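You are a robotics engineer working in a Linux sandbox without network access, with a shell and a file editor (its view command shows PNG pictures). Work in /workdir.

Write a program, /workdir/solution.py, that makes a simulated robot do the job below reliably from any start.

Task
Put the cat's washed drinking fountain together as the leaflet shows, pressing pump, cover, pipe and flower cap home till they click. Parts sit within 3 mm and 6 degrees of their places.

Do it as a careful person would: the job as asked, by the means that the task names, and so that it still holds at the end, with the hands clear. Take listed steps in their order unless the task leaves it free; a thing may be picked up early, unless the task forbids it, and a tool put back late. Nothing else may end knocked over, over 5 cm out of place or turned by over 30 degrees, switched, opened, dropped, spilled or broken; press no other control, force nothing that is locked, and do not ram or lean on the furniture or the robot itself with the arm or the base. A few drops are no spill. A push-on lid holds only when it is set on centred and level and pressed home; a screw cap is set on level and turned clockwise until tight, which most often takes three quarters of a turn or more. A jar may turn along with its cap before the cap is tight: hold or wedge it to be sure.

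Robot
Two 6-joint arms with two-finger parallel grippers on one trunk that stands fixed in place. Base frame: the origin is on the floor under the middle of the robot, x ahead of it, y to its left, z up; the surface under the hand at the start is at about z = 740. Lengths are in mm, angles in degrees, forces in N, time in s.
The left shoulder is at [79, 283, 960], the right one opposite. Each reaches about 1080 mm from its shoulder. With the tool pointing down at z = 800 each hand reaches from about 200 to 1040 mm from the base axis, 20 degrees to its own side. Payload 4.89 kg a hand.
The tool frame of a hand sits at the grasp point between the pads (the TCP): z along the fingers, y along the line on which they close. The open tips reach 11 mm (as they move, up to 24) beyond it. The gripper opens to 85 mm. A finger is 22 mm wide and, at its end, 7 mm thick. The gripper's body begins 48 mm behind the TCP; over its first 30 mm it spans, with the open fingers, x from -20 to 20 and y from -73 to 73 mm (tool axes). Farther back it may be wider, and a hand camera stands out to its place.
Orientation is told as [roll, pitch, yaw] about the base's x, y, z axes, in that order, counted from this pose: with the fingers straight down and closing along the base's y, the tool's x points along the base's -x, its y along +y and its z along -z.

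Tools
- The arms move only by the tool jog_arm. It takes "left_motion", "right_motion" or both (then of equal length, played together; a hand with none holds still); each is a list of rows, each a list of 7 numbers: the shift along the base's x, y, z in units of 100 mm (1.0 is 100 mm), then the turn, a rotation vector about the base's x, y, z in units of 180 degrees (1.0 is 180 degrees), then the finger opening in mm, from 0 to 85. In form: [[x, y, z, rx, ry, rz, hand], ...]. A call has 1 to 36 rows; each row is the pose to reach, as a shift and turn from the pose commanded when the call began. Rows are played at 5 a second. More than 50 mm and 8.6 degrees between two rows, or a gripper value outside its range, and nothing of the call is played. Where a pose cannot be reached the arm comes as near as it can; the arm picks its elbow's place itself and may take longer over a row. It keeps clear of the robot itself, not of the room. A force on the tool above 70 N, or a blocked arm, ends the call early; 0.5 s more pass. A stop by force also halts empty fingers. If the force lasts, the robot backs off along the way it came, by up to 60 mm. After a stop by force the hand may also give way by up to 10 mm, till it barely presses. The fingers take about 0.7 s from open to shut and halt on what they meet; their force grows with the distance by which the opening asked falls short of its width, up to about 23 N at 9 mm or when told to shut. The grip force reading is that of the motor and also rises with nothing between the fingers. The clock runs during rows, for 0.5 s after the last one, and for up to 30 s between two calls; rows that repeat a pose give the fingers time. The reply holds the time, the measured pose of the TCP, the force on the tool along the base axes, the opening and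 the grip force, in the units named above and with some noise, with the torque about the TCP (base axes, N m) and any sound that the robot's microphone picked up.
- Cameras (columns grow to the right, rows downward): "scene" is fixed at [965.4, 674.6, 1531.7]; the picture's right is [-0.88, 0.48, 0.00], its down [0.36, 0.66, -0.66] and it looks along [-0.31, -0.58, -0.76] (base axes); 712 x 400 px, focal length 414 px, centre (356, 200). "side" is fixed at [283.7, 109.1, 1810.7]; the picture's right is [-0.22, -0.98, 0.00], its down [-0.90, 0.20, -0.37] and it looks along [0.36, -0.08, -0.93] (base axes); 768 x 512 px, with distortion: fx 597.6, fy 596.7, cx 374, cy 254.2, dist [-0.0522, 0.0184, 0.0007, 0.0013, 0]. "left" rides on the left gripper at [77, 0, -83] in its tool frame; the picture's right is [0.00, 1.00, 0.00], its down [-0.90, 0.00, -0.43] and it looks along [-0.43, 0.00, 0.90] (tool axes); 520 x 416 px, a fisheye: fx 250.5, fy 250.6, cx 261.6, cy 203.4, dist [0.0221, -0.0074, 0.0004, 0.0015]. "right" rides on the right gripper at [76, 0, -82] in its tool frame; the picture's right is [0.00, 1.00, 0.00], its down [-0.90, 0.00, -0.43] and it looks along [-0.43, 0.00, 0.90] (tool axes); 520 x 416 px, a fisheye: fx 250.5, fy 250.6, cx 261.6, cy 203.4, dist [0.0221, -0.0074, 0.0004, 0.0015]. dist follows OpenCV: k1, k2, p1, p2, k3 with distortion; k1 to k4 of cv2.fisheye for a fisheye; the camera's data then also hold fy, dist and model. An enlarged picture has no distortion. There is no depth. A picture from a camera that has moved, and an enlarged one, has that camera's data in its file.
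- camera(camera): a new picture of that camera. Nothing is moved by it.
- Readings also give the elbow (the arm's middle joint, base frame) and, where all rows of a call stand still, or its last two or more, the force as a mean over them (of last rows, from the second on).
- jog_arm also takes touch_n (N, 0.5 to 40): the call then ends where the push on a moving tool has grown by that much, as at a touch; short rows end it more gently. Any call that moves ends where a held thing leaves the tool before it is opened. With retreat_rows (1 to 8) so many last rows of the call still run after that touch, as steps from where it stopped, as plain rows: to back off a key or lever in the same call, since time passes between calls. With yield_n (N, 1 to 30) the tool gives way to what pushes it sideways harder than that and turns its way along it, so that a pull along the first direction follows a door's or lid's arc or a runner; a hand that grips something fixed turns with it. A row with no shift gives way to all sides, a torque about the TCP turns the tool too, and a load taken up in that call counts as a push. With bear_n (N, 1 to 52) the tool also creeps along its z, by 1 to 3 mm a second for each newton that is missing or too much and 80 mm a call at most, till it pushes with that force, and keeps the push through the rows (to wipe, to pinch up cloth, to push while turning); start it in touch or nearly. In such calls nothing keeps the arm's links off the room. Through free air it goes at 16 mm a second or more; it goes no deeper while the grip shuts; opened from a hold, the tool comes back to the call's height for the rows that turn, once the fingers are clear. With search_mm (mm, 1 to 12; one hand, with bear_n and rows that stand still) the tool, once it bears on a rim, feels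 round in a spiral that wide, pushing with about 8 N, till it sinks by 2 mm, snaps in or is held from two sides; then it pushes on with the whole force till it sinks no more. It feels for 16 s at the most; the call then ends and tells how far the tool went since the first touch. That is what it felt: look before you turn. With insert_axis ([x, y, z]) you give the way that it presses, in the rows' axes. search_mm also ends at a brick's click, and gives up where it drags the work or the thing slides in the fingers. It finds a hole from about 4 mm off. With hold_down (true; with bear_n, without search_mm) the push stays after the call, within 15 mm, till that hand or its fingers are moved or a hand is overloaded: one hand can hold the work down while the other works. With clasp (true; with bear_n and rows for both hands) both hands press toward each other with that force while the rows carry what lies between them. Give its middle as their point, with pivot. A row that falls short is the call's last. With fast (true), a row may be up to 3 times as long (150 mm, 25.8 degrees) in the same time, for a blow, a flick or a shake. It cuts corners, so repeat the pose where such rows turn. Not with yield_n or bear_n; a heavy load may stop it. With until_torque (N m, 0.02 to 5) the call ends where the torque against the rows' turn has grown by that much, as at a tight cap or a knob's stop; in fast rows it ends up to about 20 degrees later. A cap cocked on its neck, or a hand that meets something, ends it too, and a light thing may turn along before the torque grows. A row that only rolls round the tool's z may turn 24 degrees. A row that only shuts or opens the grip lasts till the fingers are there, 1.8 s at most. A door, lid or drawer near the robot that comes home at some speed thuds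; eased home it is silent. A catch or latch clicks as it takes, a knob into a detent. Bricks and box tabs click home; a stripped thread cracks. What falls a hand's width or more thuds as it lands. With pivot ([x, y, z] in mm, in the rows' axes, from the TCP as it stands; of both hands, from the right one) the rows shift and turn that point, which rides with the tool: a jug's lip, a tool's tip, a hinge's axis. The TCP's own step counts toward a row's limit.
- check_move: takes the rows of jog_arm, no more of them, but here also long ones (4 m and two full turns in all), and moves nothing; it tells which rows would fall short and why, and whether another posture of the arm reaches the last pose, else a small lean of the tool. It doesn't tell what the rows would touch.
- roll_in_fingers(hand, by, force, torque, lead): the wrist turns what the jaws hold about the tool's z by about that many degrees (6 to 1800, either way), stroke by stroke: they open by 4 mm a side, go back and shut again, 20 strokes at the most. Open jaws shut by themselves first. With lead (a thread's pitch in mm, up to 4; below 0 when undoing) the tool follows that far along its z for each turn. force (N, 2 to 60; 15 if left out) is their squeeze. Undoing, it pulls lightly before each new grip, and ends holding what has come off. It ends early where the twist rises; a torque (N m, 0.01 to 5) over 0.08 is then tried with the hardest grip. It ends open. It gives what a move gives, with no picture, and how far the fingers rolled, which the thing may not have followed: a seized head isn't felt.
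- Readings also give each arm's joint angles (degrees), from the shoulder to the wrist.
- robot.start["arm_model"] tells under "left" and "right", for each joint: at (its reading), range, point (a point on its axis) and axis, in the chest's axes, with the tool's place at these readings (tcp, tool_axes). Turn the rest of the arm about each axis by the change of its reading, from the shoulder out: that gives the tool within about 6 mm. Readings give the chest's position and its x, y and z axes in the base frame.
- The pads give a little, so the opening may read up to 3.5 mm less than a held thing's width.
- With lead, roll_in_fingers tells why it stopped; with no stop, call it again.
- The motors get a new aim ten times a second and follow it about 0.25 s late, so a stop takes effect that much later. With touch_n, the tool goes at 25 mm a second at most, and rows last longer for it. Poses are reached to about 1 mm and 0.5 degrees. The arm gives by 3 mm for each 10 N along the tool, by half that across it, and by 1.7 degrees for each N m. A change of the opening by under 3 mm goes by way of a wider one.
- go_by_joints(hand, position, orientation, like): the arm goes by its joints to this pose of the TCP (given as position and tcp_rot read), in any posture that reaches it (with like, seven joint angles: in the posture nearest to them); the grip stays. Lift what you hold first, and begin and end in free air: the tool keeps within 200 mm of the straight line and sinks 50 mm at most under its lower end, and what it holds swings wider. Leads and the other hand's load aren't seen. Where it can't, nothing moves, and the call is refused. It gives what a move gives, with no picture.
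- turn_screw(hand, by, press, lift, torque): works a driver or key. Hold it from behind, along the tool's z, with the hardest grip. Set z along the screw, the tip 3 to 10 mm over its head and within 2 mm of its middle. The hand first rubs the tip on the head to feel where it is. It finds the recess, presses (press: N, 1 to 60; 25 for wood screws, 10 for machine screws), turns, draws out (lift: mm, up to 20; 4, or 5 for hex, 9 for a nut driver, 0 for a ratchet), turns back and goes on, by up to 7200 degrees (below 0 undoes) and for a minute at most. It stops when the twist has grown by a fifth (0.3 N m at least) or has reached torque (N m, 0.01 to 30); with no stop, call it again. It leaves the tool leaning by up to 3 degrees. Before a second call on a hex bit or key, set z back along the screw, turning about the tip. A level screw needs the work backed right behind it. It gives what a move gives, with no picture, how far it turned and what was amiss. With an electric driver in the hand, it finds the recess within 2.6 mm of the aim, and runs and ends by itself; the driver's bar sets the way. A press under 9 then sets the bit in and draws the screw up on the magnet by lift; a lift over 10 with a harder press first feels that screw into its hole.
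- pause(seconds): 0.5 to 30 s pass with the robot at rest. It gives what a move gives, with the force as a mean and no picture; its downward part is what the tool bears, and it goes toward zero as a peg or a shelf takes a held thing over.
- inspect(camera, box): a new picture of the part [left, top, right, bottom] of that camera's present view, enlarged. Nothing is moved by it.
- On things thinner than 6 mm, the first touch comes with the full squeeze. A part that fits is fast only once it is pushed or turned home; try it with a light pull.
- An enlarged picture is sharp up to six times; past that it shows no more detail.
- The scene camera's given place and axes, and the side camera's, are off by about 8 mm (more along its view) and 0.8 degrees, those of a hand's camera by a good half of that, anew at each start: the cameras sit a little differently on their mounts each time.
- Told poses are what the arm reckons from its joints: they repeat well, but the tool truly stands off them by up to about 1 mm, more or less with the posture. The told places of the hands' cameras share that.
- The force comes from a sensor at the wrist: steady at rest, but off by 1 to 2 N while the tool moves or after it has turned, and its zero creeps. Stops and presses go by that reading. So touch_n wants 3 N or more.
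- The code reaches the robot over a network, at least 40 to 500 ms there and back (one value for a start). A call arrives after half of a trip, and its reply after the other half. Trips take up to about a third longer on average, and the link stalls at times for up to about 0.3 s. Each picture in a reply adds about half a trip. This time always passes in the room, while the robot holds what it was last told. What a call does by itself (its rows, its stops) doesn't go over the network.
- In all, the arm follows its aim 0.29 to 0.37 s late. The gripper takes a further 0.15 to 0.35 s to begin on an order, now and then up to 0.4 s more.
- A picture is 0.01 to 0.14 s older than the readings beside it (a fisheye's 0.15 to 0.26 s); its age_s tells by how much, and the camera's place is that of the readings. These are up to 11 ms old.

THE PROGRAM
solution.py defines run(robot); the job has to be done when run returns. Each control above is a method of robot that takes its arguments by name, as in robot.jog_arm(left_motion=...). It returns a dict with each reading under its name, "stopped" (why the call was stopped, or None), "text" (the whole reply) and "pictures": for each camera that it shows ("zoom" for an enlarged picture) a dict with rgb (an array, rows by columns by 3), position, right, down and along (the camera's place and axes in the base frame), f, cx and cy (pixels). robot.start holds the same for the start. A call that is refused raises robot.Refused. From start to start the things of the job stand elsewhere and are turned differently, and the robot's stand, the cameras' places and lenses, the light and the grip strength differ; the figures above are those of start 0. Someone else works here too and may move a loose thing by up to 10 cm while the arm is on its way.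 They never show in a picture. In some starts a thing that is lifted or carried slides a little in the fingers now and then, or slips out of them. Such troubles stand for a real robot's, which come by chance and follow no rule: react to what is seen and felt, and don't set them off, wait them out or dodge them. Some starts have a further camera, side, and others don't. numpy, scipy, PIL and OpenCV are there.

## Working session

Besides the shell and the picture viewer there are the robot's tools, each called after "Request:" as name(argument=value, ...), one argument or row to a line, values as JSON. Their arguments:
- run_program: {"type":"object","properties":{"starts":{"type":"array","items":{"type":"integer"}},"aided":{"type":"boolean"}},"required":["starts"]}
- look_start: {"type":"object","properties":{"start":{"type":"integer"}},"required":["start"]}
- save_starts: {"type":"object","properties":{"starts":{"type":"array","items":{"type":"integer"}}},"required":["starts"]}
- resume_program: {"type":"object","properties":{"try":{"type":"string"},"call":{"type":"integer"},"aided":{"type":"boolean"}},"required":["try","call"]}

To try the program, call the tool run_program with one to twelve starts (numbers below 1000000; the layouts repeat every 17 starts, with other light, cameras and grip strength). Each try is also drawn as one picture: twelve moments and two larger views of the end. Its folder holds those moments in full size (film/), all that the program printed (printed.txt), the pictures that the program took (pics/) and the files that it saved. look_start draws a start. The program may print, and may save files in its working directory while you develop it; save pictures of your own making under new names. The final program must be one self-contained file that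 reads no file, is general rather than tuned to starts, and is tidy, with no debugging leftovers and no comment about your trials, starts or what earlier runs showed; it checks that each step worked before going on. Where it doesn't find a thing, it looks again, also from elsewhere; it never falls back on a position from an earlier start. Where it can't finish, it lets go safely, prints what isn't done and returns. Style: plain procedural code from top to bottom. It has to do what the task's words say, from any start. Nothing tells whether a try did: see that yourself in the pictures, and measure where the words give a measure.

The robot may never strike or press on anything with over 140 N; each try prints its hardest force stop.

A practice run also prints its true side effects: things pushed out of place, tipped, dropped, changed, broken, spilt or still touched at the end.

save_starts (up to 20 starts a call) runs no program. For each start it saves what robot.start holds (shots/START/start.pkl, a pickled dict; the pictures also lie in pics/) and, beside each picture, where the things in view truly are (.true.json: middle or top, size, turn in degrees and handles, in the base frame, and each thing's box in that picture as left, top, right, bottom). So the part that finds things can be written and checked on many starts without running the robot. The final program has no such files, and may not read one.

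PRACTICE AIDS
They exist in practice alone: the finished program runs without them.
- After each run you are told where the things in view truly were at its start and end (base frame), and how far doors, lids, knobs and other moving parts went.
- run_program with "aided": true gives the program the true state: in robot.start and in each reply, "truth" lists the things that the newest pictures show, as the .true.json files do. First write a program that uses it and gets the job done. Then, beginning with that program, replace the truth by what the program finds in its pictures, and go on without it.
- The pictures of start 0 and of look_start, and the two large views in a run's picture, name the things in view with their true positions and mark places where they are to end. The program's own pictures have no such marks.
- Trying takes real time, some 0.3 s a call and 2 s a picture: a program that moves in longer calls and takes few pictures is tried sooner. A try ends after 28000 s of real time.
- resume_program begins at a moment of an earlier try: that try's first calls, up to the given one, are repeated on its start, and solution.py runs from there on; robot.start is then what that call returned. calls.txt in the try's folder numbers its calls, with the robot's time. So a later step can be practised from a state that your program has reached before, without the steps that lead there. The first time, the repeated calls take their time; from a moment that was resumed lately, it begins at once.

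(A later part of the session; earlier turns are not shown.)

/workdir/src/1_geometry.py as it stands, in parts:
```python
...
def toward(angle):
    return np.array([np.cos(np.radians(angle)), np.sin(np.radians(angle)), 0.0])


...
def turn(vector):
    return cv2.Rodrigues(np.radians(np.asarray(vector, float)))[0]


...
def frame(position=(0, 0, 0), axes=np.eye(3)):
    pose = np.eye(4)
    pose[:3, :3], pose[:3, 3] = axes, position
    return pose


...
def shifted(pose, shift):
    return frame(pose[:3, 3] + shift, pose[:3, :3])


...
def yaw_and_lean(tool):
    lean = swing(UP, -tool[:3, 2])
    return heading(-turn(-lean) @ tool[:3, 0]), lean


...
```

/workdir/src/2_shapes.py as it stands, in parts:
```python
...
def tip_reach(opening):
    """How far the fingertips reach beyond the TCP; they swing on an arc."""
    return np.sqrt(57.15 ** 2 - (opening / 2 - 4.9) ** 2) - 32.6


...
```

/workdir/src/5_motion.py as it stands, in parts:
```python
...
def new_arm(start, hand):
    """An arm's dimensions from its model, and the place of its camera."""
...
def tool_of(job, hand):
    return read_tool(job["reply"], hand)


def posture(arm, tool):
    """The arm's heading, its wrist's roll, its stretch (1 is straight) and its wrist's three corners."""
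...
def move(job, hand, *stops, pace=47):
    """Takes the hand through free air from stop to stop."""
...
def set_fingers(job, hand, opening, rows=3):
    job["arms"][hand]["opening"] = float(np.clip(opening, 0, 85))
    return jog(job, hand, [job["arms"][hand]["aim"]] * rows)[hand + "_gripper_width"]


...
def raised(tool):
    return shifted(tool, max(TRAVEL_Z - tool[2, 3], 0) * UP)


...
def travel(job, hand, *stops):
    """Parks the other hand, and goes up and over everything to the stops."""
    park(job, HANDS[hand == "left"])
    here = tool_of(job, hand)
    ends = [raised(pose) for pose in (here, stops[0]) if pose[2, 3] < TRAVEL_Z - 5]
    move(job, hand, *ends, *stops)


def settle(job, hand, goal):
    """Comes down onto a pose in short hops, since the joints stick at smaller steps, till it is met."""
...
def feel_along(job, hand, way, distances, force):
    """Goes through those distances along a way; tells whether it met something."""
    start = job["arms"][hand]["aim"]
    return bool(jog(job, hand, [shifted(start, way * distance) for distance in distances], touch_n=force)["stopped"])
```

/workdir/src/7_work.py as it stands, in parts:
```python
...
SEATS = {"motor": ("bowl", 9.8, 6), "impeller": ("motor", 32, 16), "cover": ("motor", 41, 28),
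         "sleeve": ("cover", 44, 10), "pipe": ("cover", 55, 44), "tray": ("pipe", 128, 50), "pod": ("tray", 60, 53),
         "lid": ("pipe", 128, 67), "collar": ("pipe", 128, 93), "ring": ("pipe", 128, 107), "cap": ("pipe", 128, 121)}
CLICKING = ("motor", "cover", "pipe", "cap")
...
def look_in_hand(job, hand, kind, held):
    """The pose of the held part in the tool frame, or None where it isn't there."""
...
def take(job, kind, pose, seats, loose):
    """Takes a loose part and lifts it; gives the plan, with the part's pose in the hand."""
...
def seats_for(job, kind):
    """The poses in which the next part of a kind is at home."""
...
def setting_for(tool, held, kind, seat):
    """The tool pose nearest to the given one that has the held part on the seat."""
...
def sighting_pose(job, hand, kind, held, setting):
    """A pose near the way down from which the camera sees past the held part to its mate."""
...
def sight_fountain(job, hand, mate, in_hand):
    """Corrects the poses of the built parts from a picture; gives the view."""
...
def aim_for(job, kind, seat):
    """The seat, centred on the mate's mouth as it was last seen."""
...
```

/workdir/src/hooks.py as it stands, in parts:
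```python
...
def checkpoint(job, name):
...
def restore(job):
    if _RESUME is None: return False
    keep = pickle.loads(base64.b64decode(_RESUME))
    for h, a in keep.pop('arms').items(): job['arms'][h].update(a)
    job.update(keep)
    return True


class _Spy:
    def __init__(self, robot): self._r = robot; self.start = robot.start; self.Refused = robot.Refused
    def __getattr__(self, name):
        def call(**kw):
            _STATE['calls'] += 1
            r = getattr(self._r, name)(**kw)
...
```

```bash
cd /workdir; cat runs/011_start15/printed.txt
```

```text
-1.5 [647.5, -89.9, 873.1] [-1.3, 0.6, 5.7] [0.01, -0.03, 0.0] None False [780.0, 796.0]
-1.5 [647.6, -90.0, 873.1] [-1.8, 0.9, 9.6] [0.07, 0.02, -0.01] None False [780.0, 796.0]
-1.5 [647.5, -89.7, 873.0] [-0.7, -0.4, 11.2] [-0.03, 0.07, 0.0] None False [780.0, 796.0]
-1.5 [647.7, -90.0, 873.0] [-2.2, 1.7, 15.0] [0.02, 0.15, -0.01] None False [780.0, 796.0]
-1.5 [647.7, -89.9, 873.0] [-2.0, 0.1, 16.9] [0.03, 0.09, 0.0] None False [780.0, 796.0]
-1.5 [647.8, -89.8, 873.0] [-2.5, 0.4, 21.0] [-0.01, 0.09, -0.01] None False [780.0, 796.0]
-1.5 [647.9, -89.9, 873.0] [-2.7, 0.5, 22.7] [0.02, 0.09, -0.01] None False [780.0, 796.0]
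-1.5 [648.5, -90.2, 869.5] [-1.7, -0.3, 19.6] [-0.02, 0.03, -0.01] None False [780.0, 796.0]
-1.5 [648.6, -90.2, 869.5] [-2.2, 0.1, 22.3] [0.02, 0.14, -0.01] None False [780.0, 796.0]
-1.5 [648.4, -90.4, 869.5] [-1.2, 0.8, 23.5] [0.04, 0.06, -0.01] None False [780.0, 796.0]
-1.5 [648.8, -90.6, 865.1] [-1.8, -0.5, 19.6] [0.08, 0.04, 0.0] None False [780.0, 796.0]
-1.5 [648.7, -90.8, 865.1] [-1.0, 0.9, 21.8] [0.04, 0.06, -0.02] None False [780.0, 796.0]
-1.5 [648.7, -90.8, 865.1] [-1.4, 1.1, 23.6] [0.09, 0.06, -0.01] None False [780.0, 796.0]
-1.5 [649.0, -91.0, 862.5] [-1.2, 1.1, 22.3] [0.02, 0.0, 0.0] None False [780.0, 796.0]
-1.5 [648.9, -90.8, 862.4] [-1.1, -0.2, 25.1] [0.03, 0.03, 0.01] None False [780.0, 796.0]
1.5 [648.9, -90.7, 862.4] [0.1, -0.7, 21.0] [-0.05, 0.03, 0.01] None False [780.0, 796.0]
1.5 [649.0, -90.9, 862.5] [-0.6, 0.7, 19.8] [0.01, 0.01, 0.0] None False [780.0, 796.0]
1.5 [648.9, -90.7, 862.5] [0.5, -1.3, 15.3] [-0.07, -0.09, -0.01] None False [780.0, 796.0]
1.5 [648.9, -90.9, 862.5] [0.4, -0.1, 13.6] [-0.02, -0.05, -0.01] None False [780.0, 796.0]
1.5 [648.9, -90.8, 862.5] [0.9, -0.5, 10.0] [-0.07, -0.14, -0.02] None False [780.0, 796.0]
1.5 [648.8, -90.8, 862.5] [1.0, -0.5, 8.2] [-0.05, -0.15, -0.02] None False [780.0, 796.0]
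1.5 [648.7, -90.7, 862.5] [1.8, -1.2, 4.2] [-0.04, -0.13, -0.01] None False [780.0, 796.0]
1.5 [648.0, -90.3, 862.5] [0.2, -1.5, 2.7] [-0.08, -0.09, -0.02] None False [780.0, 796.0]
1.5 [648.0, -90.1, 862.5] [0.9, -2.8, 1.4] [-0.11, -0.09, -0.03] None False [780.0, 796.0]
1.5 [648.1, -90.0, 863.0] [0.9, -2.1, -1.2] [-0.06, -0.09, -0.02] None False [781.0, 797.0]
1.5 [648.2, -89.9, 864.8] [0.7, -1.0, -1.3] [0.06, 0.05, -0.03] None False [782.0, 798.0]
1.5 [647.9, -89.9, 866.7] [0.0, -0.3, -1.6] [0.03, 0.01, -0.02] None False [784.0, 800.0]
9 [647.6, -89.0, 875.6] [-0.1, -0.3, -1.5] [0.02, -0.01, -0.02] None False [793.0, 809.0]
-7 [648.0, -90.0, 868.7] [-0.5, 0.4, -0.9] [-0.07, -0.05, -0.01] None False [786.0, 802.0]
-1.5 [647.9, -90.0, 867.1] [0.0, -0.1, -0.8] [-0.01, 0.01, -0.02] None False [785.0, 801.0]
-1.5 [648.0, -90.0, 865.5] [0.4, -0.6, -0.3] [-0.01, -0.05, -0.01] None False [783.0, 799.0]
-1.5 [648.0, -89.6, 864.8] [0.8, -2.4, 0.1] [-0.04, -0.08, -0.01] None False [782.0, 798.0]
-1.5 [648.0, -89.6, 863.6] [0.7, -1.2, 1.9] [-0.14, -0.09, 0.01] None False [781.0, 797.0]
-1.5 [648.0, -89.9, 862.6] [0.7, -1.0, 2.6] [-0.05, -0.01, 0.01] None False [780.0, 796.0]
-1.5 [648.0, -89.7, 862.6] [0.3, -2.1, 6.1] [-0.04, -0.01, 0.0] None False [780.0, 796.0]
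-1.5 [648.1, -89.9, 862.6] [-0.7, -0.9, 8.4] [0.07, 0.0, -0.01] None False [780.0, 796.0]
-1.5 [648.0, -89.7, 862.6] [-0.2, -1.6, 11.6] [0.03, 0.12, -0.01] None False [780.0, 796.0]
-1.5 [648.2, -89.9, 862.5] [-1.6, -0.2, 13.5] [0.11, 0.05, -0.01] None False [780.0, 796.0]
1.5 [648.1, -89.7, 862.6] [-0.8, -1.4, 11.5] [0.03, 0.03, -0.01] None False [780.0, 796.0]
1.5 [648.1, -89.7, 862.6] [0.2, -1.6, 7.6] [-0.05, 0.05, -0.01] None False [780.0, 796.0]
1.5 [648.2, -89.8, 862.6] [-0.1, -0.7, 6.2] [0.02, 0.03, -0.01] None False [780.0, 796.0]
1.5 [648.1, -89.8, 862.6] [0.5, -1.1, 2.0] [-0.02, -0.05, -0.01] None False [780.0, 796.0]
1.5 [648.1, -89.9, 862.6] [0.5, -0.4, -0.2] [-0.04, -0.03, -0.01] None False [780.0, 796.0]
1.5 [648.0, -89.8, 864.0] [0.2, -0.8, -0.8] [-0.03, -0.04, -0.01] None False [781.0, 798.0]
1.5 [648.2, -90.0, 866.0] [0.3, -0.3, -1.4] [0.04, 0.05, -0.02] None False [783.0, 800.0]
1.5 [647.9, -89.4, 867.5] [0.3, -0.3, -1.5] [0.02, 0.06, -0.01] None False [785.0, 801.0]
1.5 [647.8, -89.3, 868.3] [0.0, -0.5, -1.2] [0.09, 0.0, -0.02] None False [786.0, 802.0]
1.5 [647.8, -89.2, 870.2] [0.0, -0.8, -1.5] [0.12, 0.01, -0.01] None False [788.0, 804.0]
1.5 [647.8, -89.3, 871.0] [0.1, 0.0, -1.3] [-0.01, 0.02, -0.01] None False [789.0, 805.0]
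1.5 [647.8, -89.4, 873.1] [-0.1, -0.2, -1.5] [0.01, 0.0, -0.02] None False [791.0, 807.0]
```

```bash
cd /workdir; cat > solution.py <<'EOF'
import numpy as np
def run(robot):
    def show(tag, r):
        T = [(t['name'].split()[-1][:3], t['foot_top_z'][0]) for t in r.get('truth', []) if t['name'].split()[-1] in ('motor', 'cover', 'pipe', 'impeller', 'sleeve')]
        print(tag, r['left_position'], r['left_force'], r.get('heard'), bool(r['stopped']), T)
    def go(zs, w, **k):
        r = robot.jog_arm(left_motion=[[0, 0, z / 100, 0, 0, 0, w] for z in zs], **k)
        show(zs[-1], r); return r
    go([2, 4, 6, 8, 10, 15, 20, 30, 40, 50, 60, 60, 60], 0)
    for c in ('left', 'scene'):
        r = robot.camera(camera=c)
        print([(t['name'].split()[-1][:3], t['foot_top_z'][0]) for t in r.get('truth', []) if t['name'].split()[-1] in ('motor', 'cover', 'pipe', 'impeller', 'sleeve')])
EOF
```

```text
(no output)
```

Request:
resume_program(
  try="008_start15",
  call=137,
  aided=true,
)

```text
start 15: the program ran to its end; ended at 257 s after 3 calls; force stops 0; side effects: fountain riser is still touched; picture: runs/012_start15/film.png
truly, at the start (base frame, mm): pump impeller middle [542.0, 85.0, 765.0], turned -172.0 degrees; foam sleeve middle [395.0, -76.0, 767.0], turned 27.0 degrees; filter tray middle [805.0, 39.0, 761.0], turned -143.0 degrees; carbon filter pod middle [845.0, 324.0, 747.0], turned -100.0 degrees; carbon filter pod middle [471.0, 52.0, 754.0], turned 131.0 degrees; carbon filter pod middle [250.0, -231.0, 759.0], turned 53.0 degrees; fountain lid middle [506.0, -237.0, 765.0], turned -135.0 degrees; leaf collar middle [781.0, 242.0, 759.0], turned 150.0 degrees; petal ring middle [400.0, -371.0, 759.0], turned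 178.0 degrees; pump motor middle [694.0, 123.0, 765.0], turned -135.0 degrees; pump cover middle [501.0, -18.0, 765.0], turned -138.0 degrees; riser pipe middle [362.0, -154.0, 794.0], turned -135.0 degrees; flower cap middle [592.0, 66.0, 760.0], turned 26.0 degrees; fountain bowl middle [648.0, -90.0, 788.0], turned -135.0 degrees; fountain parts board middle [612.0, -53.0, 754.0], turned -135.0 degrees; cat fountain leaflet middle [885.0, -184.0, 873.0], turned -135.0 degrees
truly, at the end (base frame, mm): pump impeller middle [648.0, -90.0, 779.0], turned -179.0 degrees; foam sleeve middle [648.0, -91.0, 777.0], turned 38.0 degrees; filter tray middle [805.0, 39.0, 761.0], turned -143.0 degrees; carbon filter pod middle [845.0, 324.0, 747.0], turned -100.0 degrees; carbon filter pod middle [471.0, 52.0, 754.0], turned 131.0 degrees; carbon filter pod middle [250.0, -231.0, 759.0], turned 53.0 degrees; fountain lid middle [506.0, -237.0, 765.0], turned -135.0 degrees; leaf collar middle [781.0, 242.0, 759.0], turned 150.0 degrees; petal ring middle [400.0, -371.0, 759.0], turned 178.0 degrees; pump motor middle [648.0, -90.0, 771.0], turned -150.0 degrees; pump cover middle [648.0, -89.0, 851.0], turned -79.0 degrees; riser pipe middle [648.0, -90.0, 896.0], turned -120.0 degrees; flower cap middle [592.0, 66.0, 760.0], turned 26.0 degrees; fountain bowl middle [648.0, -90.0, 788.0], turned -135.0 degrees; fountain parts board middle [612.0, -53.0, 754.0], turned -135.0 degrees; cat fountain leaflet middle [885.0, -184.0, 873.0], turned -135.0 degrees
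60 [647.1, -89.7, 931.0] [-0.4, -0.3, -1.2] None False [('sle', 762.0), ('cov', 838.0), ('pip', 854.0)]
[('imp', 766.0), ('sle', 762.0), ('mot', 758.0), ('cov', 838.0), ('pip', 854.0)]
[('imp', 766.0), ('sle', 762.0), ('mot', 758.0), ('cov', 838.0), ('pip', 854.0)]
```

```bash
cd /workdir; cat > solution.py <<'EOF'
import numpy as np
def run(robot):
    def show(tag, r):
        T = [(t['name'].split()[-1][:3], t['foot_top_z'][0]) for t in r.get('truth', []) if t['name'].split()[-1] in ('motor', 'cover', 'pipe')]
        print(tag, r['left_position'], r['left_force'], r['left_gripper_width'], r.get('heard'), bool(r['stopped']), T)
    def go(zs, w, **k):
        r = robot.jog_arm(left_motion=[[0, 0, z / 100, 0, 0, 0, w] for z in zs], **k)
        show(zs[-1], r); return r
    go([-1, -2, -3, -4, -5, -6, -7, -8, -9, -10, -10], 0)
    go([0] * 5, 27)
    go([10, 20, 35, 45, 45], 27)
    go([0] * 5, 0)
    go(list(-np.arange(1, 30.0)), 0, touch_n=8)
    go([5, 10, 10], 0)
    go([0] * 5, 27)
    r = go([-10, -20, -30, -40, -40], 27)
    go([0] * 5, 0)
    for i in range(6):
        r = go([1, 1, 1], 0)
EOF
```

```text
(no output)
```

Request:
resume_program(
  try="008_start15",
  call=136,
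  aided=true,
)

```text
start 15: the program ran to its end; ended at 281 s after 15 calls; force stops 0; side effects: fountain riser is still touched; picture: runs/013_start15/film.png
truly, at the start (base frame, mm): pump impeller middle [542.0, 85.0, 765.0], turned -172.0 degrees; foam sleeve middle [395.0, -76.0, 767.0], turned 27.0 degrees; filter tray middle [805.0, 39.0, 761.0], turned -143.0 degrees; carbon filter pod middle [845.0, 324.0, 747.0], turned -100.0 degrees; carbon filter pod middle [471.0, 52.0, 754.0], turned 131.0 degrees; carbon filter pod middle [250.0, -231.0, 759.0], turned 53.0 degrees; fountain lid middle [506.0, -237.0, 765.0], turned -135.0 degrees; leaf collar middle [781.0, 242.0, 759.0], turned 150.0 degrees; petal ring middle [400.0, -371.0, 759.0], turned 178.0 degrees; pump motor middle [694.0, 123.0, 765.0], turned -135.0 degrees; pump cover middle [501.0, -18.0, 765.0], turned -138.0 degrees; riser pipe middle [362.0, -154.0, 794.0], turned -135.0 degrees; flower cap middle [592.0, 66.0, 760.0], turned 26.0 degrees; fountain bowl middle [648.0, -90.0, 788.0], turned -135.0 degrees; fountain parts board middle [612.0, -53.0, 754.0], turned -135.0 degrees; cat fountain leaflet middle [885.0, -184.0, 873.0], turned -135.0 degrees
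truly, at the end (base frame, mm): foam sleeve middle [648.0, -91.0, 777.0], turned 38.0 degrees; filter tray middle [805.0, 39.0, 761.0], turned -143.0 degrees; carbon filter pod middle [845.0, 324.0, 747.0], turned -100.0 degrees; carbon filter pod middle [471.0, 52.0, 754.0], turned 131.0 degrees; carbon filter pod middle [250.0, -231.0, 759.0], turned 53.0 degrees; fountain lid middle [506.0, -237.0, 765.0], turned -135.0 degrees; leaf collar middle [781.0, 242.0, 759.0], turned 150.0 degrees; petal ring middle [400.0, -371.0, 759.0], turned 178.0 degrees; pump cover middle [648.0, -90.0, 800.0], turned -79.0 degrees; riser pipe middle [648.0, -90.0, 844.0], turned -120.0 degrees; flower cap middle [592.0, 66.0, 760.0], turned 26.0 degrees; fountain bowl middle [648.0, -90.0, 788.0], turned -135.0 degrees; fountain parts board middle [612.0, -53.0, 754.0], turned -135.0 degrees; cat fountain leaflet middle [885.0, -184.0, 873.0], turned -135.0 degrees
-10 [647.2, -89.8, 877.0] [-0.4, -0.5, 0.1] 17.3 None False [('cov', 780.0), ('pip', 800.0)]
0 [647.2, -89.9, 877.1] [-1.0, -0.3, 0.2] 26.6 None False [('cov', 780.0), ('pip', 797.0)]
45 [647.8, -89.6, 921.8] [-0.5, -0.1, -0.5] 26.6 None False [('cov', 780.0), ('pip', 797.0)]
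0 [647.8, -89.6, 921.8] [-0.8, -0.4, -0.3] 0.0 None False [('cov', 780.0), ('pip', 797.0)]
-29.0 [648.1, -89.9, 904.0] [0.1, -0.4, 1.4] 0.0 snap True [('cov', 780.0), ('pip', 796.0)]
10 [647.8, -89.4, 913.8] [-0.3, -0.2, -0.1] 0.0 None False [('cov', 780.0), ('pip', 796.0)]
0 [647.8, -89.4, 913.8] [0.3, -0.3, -0.2] 26.6 None False [('cov', 780.0), ('pip', 796.0)]
-40 [647.7, -89.4, 873.8] [0.2, -0.2, 0.6] 26.6 None False [('cov', 780.0), ('pip', 796.0)]
0 [647.7, -89.4, 873.9] [0.1, -0.2, 0.5] 17.3 pop False [('cov', 780.0), ('pip', 796.0)]
1 [647.8, -89.3, 875.1] [0.2, -0.2, 0.5] 17.3 None False [('cov', 781.0), ('pip', 797.0)]
1 [647.7, -89.3, 875.5] [0.0, -0.5, -0.1] 17.3 None False [('cov', 782.0), ('pip', 798.0)]
1 [647.6, -89.4, 876.4] [0.2, 0.2, 0.0] 17.3 None False [('cov', 783.0), ('pip', 799.0)]
1 [647.6, -89.4, 877.3] [0.4, 0.0, -0.2] 17.3 None False [('cov', 783.0), ('pip', 800.0)]
1 [647.7, -89.2, 878.3] [0.3, -0.1, -0.5] 17.3 None False [('cov', 784.0), ('pip', 801.0)]
1 [647.6, -89.6, 879.9] [-0.5, -0.3, -0.1] 17.3 None False [('cov', 786.0), ('pip', 802.0)]
```

```bash
cd /workdir; tail -16 runs/013_start15/calls.txt | tr '\n' ';'; cat > solution.py <<'EOF'
import numpy as np
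def run(robot):
    def show(tag, r):
        T = [(t['name'].split()[-1][:3], t['foot_top_z'][0]) for t in r.get('truth', []) if t['name'].split()[-1] in ('cover', 'pipe')]
        print(tag, r['left_position'], r['left_force'], r.get('heard'), bool(r['stopped']), T)
    def go(zs, w, quiet=False, **k):
        r = robot.jog_arm(left_motion=[[0, 0, z / 100, 0, 0, 0, w] for z in zs], **k)
        if not quiet or r.get('heard'): show(zs[-1], r)
        return r
    def to(z, w, n=6):
        d = z - robot.pause(seconds=0.5)['left_position'][2]
        return go(list(np.linspace(0, d, n + 1)[1:]) + [d], w, True)
    def tip_press(forces):
        go([0] * 5, 27, True); to(915, 27); go([0] * 5, 0, True)
        for f in forces:
            go(list(-np.arange(1, 25.0)), 0, touch_n=f)
            go([4, 4], 0, True)
        to(915, 0); go([0] * 5, 27, True); to(874, 27); go([0] * 5, 0)
    tip_press([8, 20])
    to(874 + 30, 0); show('up', robot.pause(seconds=0.5)); to(877, 0, 20); show('down', robot.pause(seconds=0.5))
    tip_press([8, 20])
    go([2, 4, 4], 0)
EOF
```

```text
136 249.1 s jog_arm;137 252.2 s jog_arm;138 254.4 s jog_arm;139 256.2 s jog_arm;140 258.7 s jog_arm;141 264.3 s jog_arm;142 265.7 s jog_arm;143 268.2 s jog_arm;144 270.0 s jog_arm;145 272.3 s jog_arm;146 273.7 s jog_arm;147 275.2 s jog_arm;148 276.6 s jog_arm;149 278.1 s jog_arm;150 279.6 s jog_arm;151 281.0 s jog_arm;
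```

Request:
resume_program(
  try="013_start15",
  call=145,
  aided=true,
)

```text
start 15: the program ran to its end; ended at 346 s after 35 calls; force stops 0; side effects: fountain riser is still touched; picture: runs/014_start15/film.png
truly, at the start (base frame, mm): pump impeller middle [542.0, 85.0, 765.0], turned -172.0 degrees; foam sleeve middle [395.0, -76.0, 767.0], turned 27.0 degrees; filter tray middle [805.0, 39.0, 761.0], turned -143.0 degrees; carbon filter pod middle [845.0, 324.0, 747.0], turned -100.0 degrees; carbon filter pod middle [471.0, 52.0, 754.0], turned 131.0 degrees; carbon filter pod middle [250.0, -231.0, 759.0], turned 53.0 degrees; fountain lid middle [506.0, -237.0, 765.0], turned -135.0 degrees; leaf collar middle [781.0, 242.0, 759.0], turned 150.0 degrees; petal ring middle [400.0, -371.0, 759.0], turned 178.0 degrees; pump motor middle [694.0, 123.0, 765.0], turned -135.0 degrees; pump cover middle [501.0, -18.0, 765.0], turned -138.0 degrees; riser pipe middle [362.0, -154.0, 794.0], turned -135.0 degrees; flower cap middle [592.0, 66.0, 760.0], turned 26.0 degrees; fountain bowl middle [648.0, -90.0, 788.0], turned -135.0 degrees; fountain parts board middle [612.0, -53.0, 754.0], turned -135.0 degrees; cat fountain leaflet middle [885.0, -184.0, 873.0], turned -135.0 degrees
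truly, at the end (base frame, mm): foam sleeve middle [648.0, -91.0, 777.0], turned 38.0 degrees; filter tray middle [805.0, 39.0, 761.0], turned -143.0 degrees; carbon filter pod middle [845.0, 324.0, 747.0], turned -100.0 degrees; carbon filter pod middle [471.0, 52.0, 754.0], turned 131.0 degrees; carbon filter pod middle [250.0, -231.0, 759.0], turned 53.0 degrees; fountain lid middle [506.0, -237.0, 765.0], turned -135.0 degrees; leaf collar middle [781.0, 242.0, 759.0], turned 150.0 degrees; petal ring middle [400.0, -371.0, 759.0], turned 178.0 degrees; pump cover middle [649.0, -90.0, 797.0], turned -79.0 degrees; riser pipe middle [649.0, -90.0, 842.0], turned -120.0 degrees; flower cap middle [592.0, 66.0, 760.0], turned 26.0 degrees; fountain bowl middle [648.0, -90.0, 788.0], turned -135.0 degrees; fountain parts board middle [612.0, -53.0, 754.0], turned -135.0 degrees; cat fountain leaflet middle [885.0, -184.0, 873.0], turned -135.0 degrees
-24.0 [648.1, -89.8, 904.1] [0.2, 0.0, 1.7] None True [('cov', 780.0), ('pip', 796.0)]
-24.0 [648.3, -89.6, 903.9] [-0.2, -0.3, 1.7] None True [('cov', 780.0), ('pip', 796.0)]
0 [647.9, -89.4, 873.9] [-0.3, 0.0, 0.8] None False [('cov', 780.0), ('pip', 796.0)]
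up [647.8, -89.5, 904.1] [0.3, -0.3, -0.2] None False [('cov', 810.0), ('pip', 826.0)]
down [647.7, -89.6, 877.0] [0.0, -0.4, 0.0] None False [('cov', 783.0), ('pip', 799.0)]
-24.0 [647.6, -89.3, 903.8] [-0.2, 0.3, 1.7] None True [('cov', 780.0), ('pip', 796.0)]
-24.0 [647.8, -90.1, 904.0] [-0.2, 0.4, 1.2] None True [('cov', 780.0), ('pip', 796.0)]
0 [647.5, -89.4, 874.0] [0.1, 0.0, 0.1] None False [('cov', 780.0), ('pip', 796.0)]
4 [647.7, -89.5, 877.8] [-0.2, 0.3, -0.2] None False [('cov', 784.0), ('pip', 800.0)]
```

```bash
cd /workdir; ls runs/008_start15/ck*; cat > tools/exp.sh <<'EOF'
#!/bin/bash
# exp.sh experiment.py checkpoint.pkl : library + a scratch run()
cd /workdir
cat src/[1-9]_*.py $1 src/hooks.py > solution.py
if [ -n "$2" ]; then echo "_RESUME = '$(base64 -w0 $2)'" >> solution.py; fi
python -c "import ast;ast.parse(open('/workdir/solution.py').read())"
EOF
chmod +x tools/exp.sh; mkdir -p exp; cat > exp/e1.py <<'EOF'

def run(robot):
    job = {"robot": robot, "reply": robot.start, "arms": {hand: new_arm(robot.start, hand) for hand in HANDS}}
    restore(job); hand = 'left'
    def show(tag):
        r = job['reply']
        T = [(t['name'].split()[-1][:3], t['foot_top_z'][0]) for t in r.get('truth', []) if t['name'].split()[-1] in ('cover', 'pipe')]
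        print(tag, r['left_position'], r['left_force'], r.get('heard'), bool(r['stopped']), T)
    t0 = tool_of(job, hand); yaw = yaw_and_lean(t0)[0]
    set_fingers(job, hand, 27, 5); move(job, hand, shifted(t0, 60 * UP))
    top = np.r_[t0[:2, 3], 796.5]
    axes = turn([0, 0, yaw]) @ turn([0, 28, 0]) @ DOWN_AXES
    low = min((axes @ [x, 0, tip_reach(22)] for x in (-11, 11)), key=lambda p: p[2])
    goal = frame(top - low, axes)
    set_fingers(job, hand, 23)
    move(job, hand, shifted(goal, 100 * UP)); move(job, hand, shifted(goal, 12 * UP), pace=10); show('above')
    for f in (6, 12):
        feel_along(job, hand, -UP, np.arange(1, 22.0), f); show(f)
        move(job, hand, shifted(goal, 8 * UP), pace=10)
    move(job, hand, shifted(goal, 100 * UP), pace=10); show('out')
EOF
tools/exp.sh exp/e1.py runs/008_start15/ck_1*_sleeve.pkl
```

```text
runs/008_start15/ck_120_sleeve.pkl
runs/008_start15/ck_141_pipe.pkl
runs/008_start15/ck_161_tray.pkl
runs/008_start15/ck_181_pod.pkl
runs/008_start15/ck_201_pod.pkl
runs/008_start15/ck_35_survey.pkl
runs/008_start15/ck_55_motor.pkl
runs/008_start15/ck_77_impeller.pkl
runs/008_start15/ck_98_cover.pkl
```

Request:
resume_program(
  try="013_start15",
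  call=145,
  aided=true,
)

```text
start 15: the program ran to its end; ended at 272 s after 0 calls; force stops 0; side effects: fountain riser is still touched; picture: runs/015_start15/film.png
truly, at the start (base frame, mm): pump impeller middle [542.0, 85.0, 765.0], turned -172.0 degrees; foam sleeve middle [395.0, -76.0, 767.0], turned 27.0 degrees; filter tray middle [805.0, 39.0, 761.0], turned -143.0 degrees; carbon filter pod middle [845.0, 324.0, 747.0], turned -100.0 degrees; carbon filter pod middle [471.0, 52.0, 754.0], turned 131.0 degrees; carbon filter pod middle [250.0, -231.0, 759.0], turned 53.0 degrees; fountain lid middle [506.0, -237.0, 765.0], turned -135.0 degrees; leaf collar middle [781.0, 242.0, 759.0], turned 150.0 degrees; petal ring middle [400.0, -371.0, 759.0], turned 178.0 degrees; pump motor middle [694.0, 123.0, 765.0], turned -135.0 degrees; pump cover middle [501.0, -18.0, 765.0], turned -138.0 degrees; riser pipe middle [362.0, -154.0, 794.0], turned -135.0 degrees; flower cap middle [592.0, 66.0, 760.0], turned 26.0 degrees; fountain bowl middle [648.0, -90.0, 788.0], turned -135.0 degrees; fountain parts board middle [612.0, -53.0, 754.0], turned -135.0 degrees; cat fountain leaflet middle [885.0, -184.0, 873.0], turned -135.0 degrees
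truly, at the end (base frame, mm): foam sleeve middle [648.0, -91.0, 777.0], turned 38.0 degrees; filter tray middle [805.0, 39.0, 761.0], turned -143.0 degrees; carbon filter pod middle [845.0, 324.0, 747.0], turned -100.0 degrees; carbon filter pod middle [471.0, 52.0, 754.0], turned 131.0 degrees; carbon filter pod middle [250.0, -231.0, 759.0], turned 53.0 degrees; fountain lid middle [506.0, -237.0, 765.0], turned -135.0 degrees; leaf collar middle [781.0, 242.0, 759.0], turned 150.0 degrees; petal ring middle [400.0, -371.0, 759.0], turned 178.0 degrees; pump cover middle [648.0, -90.0, 794.0], turned -79.0 degrees; riser pipe middle [648.0, -89.0, 838.0], turned -120.0 degrees; flower cap middle [592.0, 66.0, 760.0], turned 26.0 degrees; fountain bowl middle [648.0, -90.0, 788.0], turned -135.0 degrees; fountain parts board middle [612.0, -53.0, 754.0], turned -135.0 degrees; cat fountain leaflet middle [885.0, -184.0, 873.0], turned -135.0 degrees
ion.py", line 701, in new_arm
    "lens": start["pictures"][hand],
            ~~~~~~~~~~~~~~~~~^^^^^^
KeyError: 'left'

sim 0 cpu 0 calls 0
```

```bash
cd /workdir; python - <<'EOF'
p='src/hooks.py'; s=open(p).read()
s=s.replace("""    def __init__(self, robot): self._r = robot; self.start = robot.start; self.Refused = robot.Refused
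""","""    def __init__(self, robot):
        self._r = robot; self.start = robot.start; self.Refused = robot.Refused
        if _RESUME: self.start = dict(robot.start, pictures={h: robot.camera(camera=h)['pictures'][h] for h in HANDS})
""")
open(p,'w').write(s)
EOF
tools/exp.sh exp/e1.py runs/008_start15/ck_120_sleeve.pkl
```

```text
(no output)
```

Request:
resume_program(
  try="013_start15",
  call=145,
  aided=true,
)

```text
start 15: the program ran to its end; ended at 298 s after 13 calls; force stops 0; side effects: none; picture: runs/016_start15/film.png
truly, at the start (base frame, mm): pump impeller middle [542.0, 85.0, 765.0], turned -172.0 degrees; foam sleeve middle [395.0, -76.0, 767.0], turned 27.0 degrees; filter tray middle [805.0, 39.0, 761.0], turned -143.0 degrees; carbon filter pod middle [845.0, 324.0, 747.0], turned -100.0 degrees; carbon filter pod middle [471.0, 52.0, 754.0], turned 131.0 degrees; carbon filter pod middle [250.0, -231.0, 759.0], turned 53.0 degrees; fountain lid middle [506.0, -237.0, 765.0], turned -135.0 degrees; leaf collar middle [781.0, 242.0, 759.0], turned 150.0 degrees; petal ring middle [400.0, -371.0, 759.0], turned 178.0 degrees; pump motor middle [694.0, 123.0, 765.0], turned -135.0 degrees; pump cover middle [501.0, -18.0, 765.0], turned -138.0 degrees; riser pipe middle [362.0, -154.0, 794.0], turned -135.0 degrees; flower cap middle [592.0, 66.0, 760.0], turned 26.0 degrees; fountain bowl middle [648.0, -90.0, 788.0], turned -135.0 degrees; fountain parts board middle [612.0, -53.0, 754.0], turned -135.0 degrees; cat fountain leaflet middle [885.0, -184.0, 873.0], turned -135.0 degrees
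truly, at the end (base frame, mm): foam sleeve middle [648.0, -91.0, 777.0], turned 38.0 degrees; filter tray middle [805.0, 39.0, 761.0], turned -143.0 degrees; carbon filter pod middle [845.0, 324.0, 747.0], turned -100.0 degrees; carbon filter pod middle [471.0, 52.0, 754.0], turned 131.0 degrees; carbon filter pod middle [250.0, -231.0, 759.0], turned 53.0 degrees; fountain lid middle [506.0, -237.0, 765.0], turned -135.0 degrees; leaf collar middle [781.0, 242.0, 759.0], turned 150.0 degrees; petal ring middle [400.0, -371.0, 759.0], turned 178.0 degrees; pump cover middle [648.0, -90.0, 794.0], turned -79.0 degrees; riser pipe middle [648.0, -90.0, 838.0], turned -120.0 degrees; flower cap middle [592.0, 66.0, 760.0], turned 26.0 degrees; fountain bowl middle [648.0, -90.0, 788.0], turned -135.0 degrees; fountain parts board middle [612.0, -53.0, 754.0], turned -135.0 degrees; cat fountain leaflet middle [885.0, -184.0, 873.0], turned -135.0 degrees
above [648.7, -89.2, 834.3] [0.1, -1.0, -0.3] None False [('cov', 780.0), ('pip', 796.0)]
6 [648.2, -89.8, 822.5] [-0.4, -0.2, 1.1] snap True [('cov', 780.0), ('pip', 796.0)]
12 [649.9, -89.5, 822.2] [-0.2, 0.8, 2.1] None True [('cov', 780.0), ('pip', 796.0)]
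move
    raise RuntimeError(f"the {hand} arm fell short of its pose")
RuntimeError: the left arm fell short of its pose

sim 298.3 cpu 0 calls 11
```

```bash
cd /workdir; cat runs/016_start15/log.txt | cut -c1-220; tail -14 runs/016_start15/calls.txt; ls runs/016_start15 runs/016_start15/film
```

```text
[6 287s]    jog {'touch_n': 6} F [-0.4, -0.2, 1.1] w 22.7 z 822.5 {'stopped': 'stopped in row 17 (left hand): the force on the tool changed by as muc', 'heard': 'snap'}
[8 293s]    jog {'touch_n': 12} F [-0.2, 0.8, 2.1] w 22.7 z 822.2 {'stopped': 'stopped in row 16 (left hand): the force on the tool changed by as muc'}
[11 298s] Traceback (most recent call last):
  File "solution.py", line 1319, in run
    _run(_Spy(robot))
    ~~~~^^^^^^^^^^^^^
  File "solution.py", line 1248, in run
    move(job, hand, shifted(goal, 100 * UP), pace=10); show('out')
    ~~~~^^^^^^^^^^^^^^^^^^^^^^^^^^^^^^^^^^^^^^^^^^^^^
  File "solution.py", line 783, in move
    raise RuntimeError(f"the {hand} arm fell short of its pose")
RuntimeError: the left arm fell short of its pose

145 272.3 s jog_arm
146 272.5 s camera
147 272.8 s camera
148 275.1 s jog_arm
149 276.8 s jog_arm
150 278.2 s jog_arm
151 280.3 s jog_arm
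152 283.3 s jog_arm
153 287.4 s jog_arm
154 288.9 s jog_arm
155 292.8 s jog_arm
156 294.2 s jog_arm
157 297.1 s jog_arm
158 298.3 s jog_arm
runs/016_start15:
calls.txt
film
film.png
log.txt
pics
printed.txt
solution.py

runs/016_start15/film:
00_270s.png
01_270s.png
02_270s.png
03_287s.png
04_287s.png
05_287s.png
06_287s.png
07_287s.png
08_287s.png
09_298s.png
10_298s.png
11_298s.png
```

View /workdir/runs/016_start15/film.png

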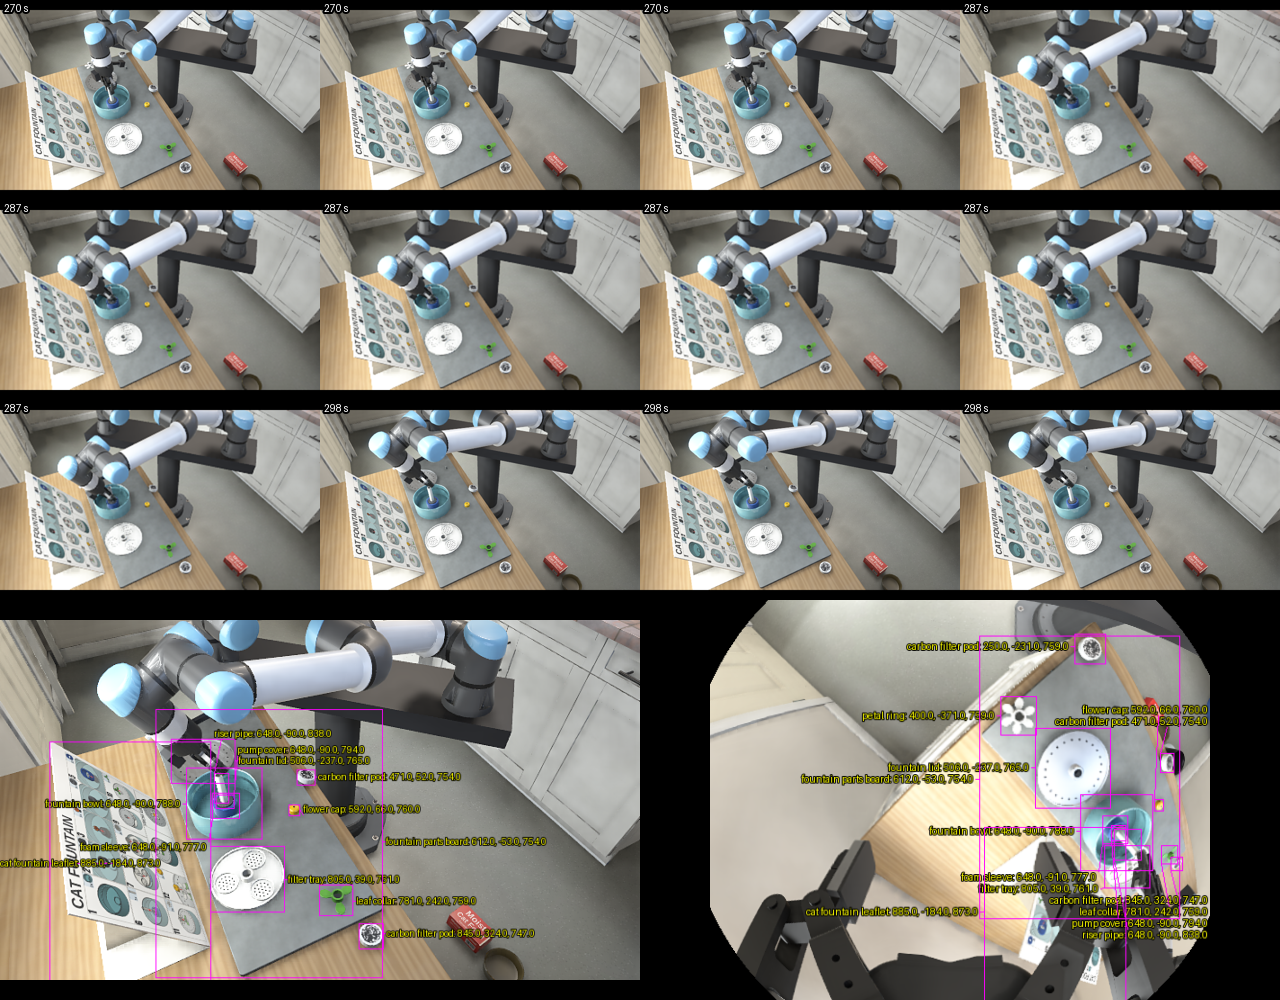

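```bash
cd /workdir
cat > solution.py <<'EOF'
import numpy as np
def run(robot):
    def show(tag, r):
        print(tag, r['left_position'], r['left_force'], r.get('heard'))
    def go(ps, quiet=False):
        r = robot.jog_arm(left_motion=[[x / 100, y / 100, z / 100, 0, 0, 0, 0] for x, y, z in ps])
        if not quiet: show('', r)
        return r
    yaw = np.radians(robot.start['left_tcp_rot'][2]); e = np.array([-np.sin(yaw), np.cos(yaw), 0])
    print(robot.start['left_position'], e)
    go([10 * e, 20 * e, 20 * e + [0, 0, -10], 20 * e + [0, 0, -17], 20 * e + [0, 0, -17]])
    for i in range(24):
        r = go([-0.4 * e] * 3)
        if r.get('heard'): break
EOF
```

```text
(no output)
```

Request:
resume_program(
  try="013_start15",
  call=142,
  aided=true,
)

```text
start 15: the program ran to its end; ended at 276 s after 7 calls; force stops 0; side effects: fountain riser is still touched; picture: runs/017_start15/film.png
truly, at the start (base frame, mm): pump impeller middle [542.0, 85.0, 765.0], turned -172.0 degrees; foam sleeve middle [395.0, -76.0, 767.0], turned 27.0 degrees; filter tray middle [805.0, 39.0, 761.0], turned -143.0 degrees; carbon filter pod middle [845.0, 324.0, 747.0], turned -100.0 degrees; carbon filter pod middle [471.0, 52.0, 754.0], turned 131.0 degrees; carbon filter pod middle [250.0, -231.0, 759.0], turned 53.0 degrees; fountain lid middle [506.0, -237.0, 765.0], turned -135.0 degrees; leaf collar middle [781.0, 242.0, 759.0], turned 150.0 degrees; petal ring middle [400.0, -371.0, 759.0], turned 178.0 degrees; pump motor middle [694.0, 123.0, 765.0], turned -135.0 degrees; pump cover middle [501.0, -18.0, 765.0], turned -138.0 degrees; riser pipe middle [362.0, -154.0, 794.0], turned -135.0 degrees; flower cap middle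 [592.0, 66.0, 760.0], turned 26.0 degrees; fountain bowl middle [648.0, -90.0, 788.0], turned -135.0 degrees; fountain parts board middle [612.0, -53.0, 754.0], turned -135.0 degrees; cat fountain leaflet middle [885.0, -184.0, 873.0], turned -135.0 degrees
truly, at the end (base frame, mm): foam sleeve middle [648.0, -91.0, 777.0], turned 38.0 degrees; filter tray middle [805.0, 39.0, 761.0], turned -143.0 degrees; carbon filter pod middle [845.0, 324.0, 747.0], turned -100.0 degrees; carbon filter pod middle [471.0, 52.0, 754.0], turned 131.0 degrees; carbon filter pod middle [250.0, -231.0, 759.0], turned 53.0 degrees; fountain lid middle [506.0, -237.0, 765.0], turned -135.0 degrees; leaf collar middle [781.0, 242.0, 759.0], turned 150.0 degrees; petal ring middle [400.0, -371.0, 759.0], turned 178.0 degrees; pump cover middle [648.0, -90.0, 794.0], turned -79.0 degrees; riser pipe middle [647.0, -90.0, 838.0], turned -120.0 degrees; flower cap middle [592.0, 66.0, 760.0], turned 26.0 degrees; fountain bowl middle [648.0, -90.0, 788.0], turned -135.0 degrees; fountain parts board middle [612.0, -53.0, 754.0], turned -135.0 degrees; cat fountain leaflet middle [885.0, -184.0, 873.0], turned -135.0 degrees
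[647.8, -89.2, 913.7] [0.50301995 0.8642748  0.        ]
 [657.2, -72.4, 896.9] [-0.1, -0.4, 0.5] None
 [657.2, -72.4, 897.0] [-0.4, -0.2, 0.9] None
 [657.2, -72.4, 897.0] [-0.3, -0.1, 0.8] None
 [657.6, -73.3, 896.9] [0.2, 0.7, 0.8] None
 [657.1, -73.2, 896.9] [0.1, 0.4, 0.7] None
 [657.1, -73.2, 896.9] [0.1, 0.7, 1.1] None
 [656.2, -73.8, 897.4] [0.4, 0.7, 1.1] pop
```

```bash
cd /workdir; sed -i 's/"tray": ("pipe", 128, 50), "pod": ("tray", 60, 53)/"tray": ("pipe", 128, 52), "pod": ("tray", 62, 55)/; s/"lid": ("pipe", 128, 67), "collar": ("pipe", 128, 93), "ring": ("pipe", 128, 107)/"lid": ("pipe", 128, 66), "collar": ("pipe", 128, 92), "ring": ("pipe", 128, 106)/' src/7_work.py; grep -n -A3 "^SEATS" src/7_work.py
cat > exp/e2.py <<'EOF'

def run(robot):
    job = {"robot": robot, "reply": robot.start, "arms": {hand: new_arm(robot.start, hand) for hand in HANDS}}
    restore(job); kind = 'tray'
    job['arms']['left']['opening'] = 0
    move(job, 'left', raised(tool_of(job, 'left')))
    pose = next(pose for name, pose in job["loose"] if name == kind)
    job["loose"] = [part for part in job["loose"] if part[1] is not pose]
    plan = take(job, kind, pose, seats_for(job, kind), job["loose"])
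    hand, held, seat = plan["hand"], plan["held"], plan["seat"]
    mate, entry, home = SEATS[kind]
    travel(job, hand, sighting_pose(job, hand, kind, held, setting_for(plan["setting"], held, kind, seat)))
    sight_fountain(job, hand, mate, [(kind, tool_of(job, hand) @ held)])
    seat = aim_for(job, kind, seat)
    depth = entry - home
    start = shifted(setting_for(tool_of(job, hand), held, kind, seat), (depth + 18) * UP)
    move(job, hand, shifted(start, max(tool_of(job, hand)[2, 3] - start[2, 3], 0) * UP), start)
    held = look_in_hand(job, hand, kind, held)
    settle(job, hand, shifted(setting_for(tool_of(job, hand), held, kind, seat), (depth + 3) * UP))
    job['x'] = (held, seat); checkpoint(job, 'above')
    def show(tag):
        r = job['reply']
        print(tag, (tool_of(job, hand) @ held)[:3, 3] - seat[:3, 3], r['left_force'], r.get('heard'))
    show('above'); a = job['arms'][hand]
    jog(job, hand, [shifted(a['aim'], -z * UP) for z in (3, 7, 9, 9, 9, 9)]); show('in')
    for i in range(16):
        jog(job, hand, [shifted(a['aim'], [0.3, 0, 0])] * 5); show(i)
        if job['reply'].get('heard'): break
EOF
tools/exp.sh exp/e2.py runs/008_start15/ck_141_pipe.pkl
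```

```text
5:SEATS = {"motor": ("bowl", 9.8, 6), "impeller": ("motor", 32, 16), "cover": ("motor", 41, 28),
6-         "sleeve": ("cover", 44, 10), "pipe": ("cover", 55, 44), "tray": ("pipe", 128, 52), "pod": ("tray", 62, 55),
7-         "lid": ("pipe", 128, 66), "collar": ("pipe", 128, 92), "ring": ("pipe", 128, 106), "cap": ("pipe", 128, 121)}
8-CLICKING = ("motor", "cover", "pipe", "cap")
```

Request:
resume_program(
  try="013_start15",
  call=142,
  aided=true,
)

```text
start 15: the program ran to its end; ended at 305 s after 25 calls; force stops 0; side effects: fountain tray is still touched; picture: runs/018_start15/film.png
truly, at the start (base frame, mm): pump impeller middle [542.0, 85.0, 765.0], turned -172.0 degrees; foam sleeve middle [395.0, -76.0, 767.0], turned 27.0 degrees; filter tray middle [805.0, 39.0, 761.0], turned -143.0 degrees; carbon filter pod middle [845.0, 324.0, 747.0], turned -100.0 degrees; carbon filter pod middle [471.0, 52.0, 754.0], turned 131.0 degrees; carbon filter pod middle [250.0, -231.0, 759.0], turned 53.0 degrees; fountain lid middle [506.0, -237.0, 765.0], turned -135.0 degrees; leaf collar middle [781.0, 242.0, 759.0], turned 150.0 degrees; petal ring middle [400.0, -371.0, 759.0], turned 178.0 degrees; pump motor middle [694.0, 123.0, 765.0], turned -135.0 degrees; pump cover middle [501.0, -18.0, 765.0], turned -138.0 degrees; riser pipe middle [362.0, -154.0, 794.0], turned -135.0 degrees; flower cap middle [592.0, 66.0, 760.0], turned 26.0 degrees; fountain bowl middle [648.0, -90.0, 788.0], turned -135.0 degrees; fountain parts board middle [612.0, -53.0, 754.0], turned -135.0 degrees; cat fountain leaflet middle [885.0, -184.0, 873.0], turned -135.0 degrees
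truly, at the end (base frame, mm): foam sleeve middle [648.0, -91.0, 777.0], turned 38.0 degrees; filter tray middle [650.0, -89.0, 883.0], turned -135.0 degrees; carbon filter pod middle [845.0, 324.0, 747.0], turned -100.0 degrees; carbon filter pod middle [471.0, 52.0, 754.0], turned 131.0 degrees; carbon filter pod middle [250.0, -231.0, 759.0], turned 53.0 degrees; fountain lid middle [506.0, -237.0, 765.0], turned -135.0 degrees; leaf collar middle [781.0, 242.0, 759.0], turned 150.0 degrees; petal ring middle [400.0, -371.0, 759.0], turned 178.0 degrees; pump cover middle [648.0, -90.0, 794.0], turned -79.0 degrees; riser pipe middle [649.0, -90.0, 838.0], turned -120.0 degrees; flower cap middle [592.0, 66.0, 760.0], turned 26.0 degrees; fountain bowl middle [648.0, -90.0, 788.0], turned -135.0 degrees; fountain parts board middle [612.0, -53.0, 754.0], turned -135.0 degrees; cat fountain leaflet middle [885.0, -184.0, 873.0], turned -135.0 degrees
above [-0.01  0.08 79.  ] [0.0, 0.1, -1.0] None
in [-0.01  0.08 70.1 ] [-0.4, -0.3, -0.3] None
0 [-0.01  0.08 70.1 ] [-0.7, -0.2, -0.7] None
1 [ 0.09  0.08 70.1 ] [-0.8, -0.3, -0.9] None
2 [ 0.83  0.39 70.1 ] [-2.0, -0.3, -0.5] None
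3 [ 0.83  0.39 70.1 ] [-2.1, -0.6, -0.3] None
4 [ 0.83  0.39 70.1 ] [-2.0, -0.5, -0.5] None
5 [ 1.69  0.48 69.6 ] [-0.8, -0.5, -0.9] pop
sim 304.8 cpu 2 calls 23
```

```bash
cd /workdir; ls runs/018_start15/ck*; tail -12 runs/018_start15/calls.txt | tr '\n' ';'
cat > exp/e3.py <<'EOF'

def run(robot):
    job = {"robot": robot, "reply": robot.start, "arms": {hand: new_arm(robot.start, hand) for hand in HANDS}}
    restore(job); hand = 'left'; held, seat = job['x']; a = job['arms'][hand]
    top = tool_of(job, hand); az = posture(a, top)[0]; R = turn([0, 0, az])
    def show(tag):
        r = job['reply']
        print(tag, ((tool_of(job, hand) @ held)[:3, 3] - seat[:3, 3]) @ R, np.array(r['left_force']) @ R, r.get('heard'), bool(r['stopped']))
        if r.get('heard'): raise RuntimeError
    for off in (0, 0.5, -0.5):
        for pace, lim in ((4.5, {'touch_n': 7}), (12, {})):
            settle(job, hand, shifted(top, off * toward(az) + 2 * UP)); show(f'top {off} {pace}')
            s = a['aim']
            jog(job, hand, [shifted(s, -z * UP) for z in np.r_[np.arange(pace / 2, 78, pace), 79, 79, 79]], **lim); show(' down')
            jog(job, hand, [shifted(s, -z * UP) for z in np.r_[np.arange(74, 0, -10), 0, 0]]); show(' up')
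EOF
tools/exp.sh exp/e3.py runs/018_start15/ck_*_above.pkl
```

```text
runs/018_start15/ck_16_above.pkl
156 286.2 s jog_arm;157 286.4 s inspect;158 289.1 s jog_arm;159 289.3 s inspect;160 291.7 s jog_arm;161 293.7 s jog_arm;162 295.6 s jog_arm;163 297.4 s jog_arm;164 299.3 s jog_arm;165 301.1 s jog_arm;166 302.9 s jog_arm;167 304.8 s jog_arm;
```

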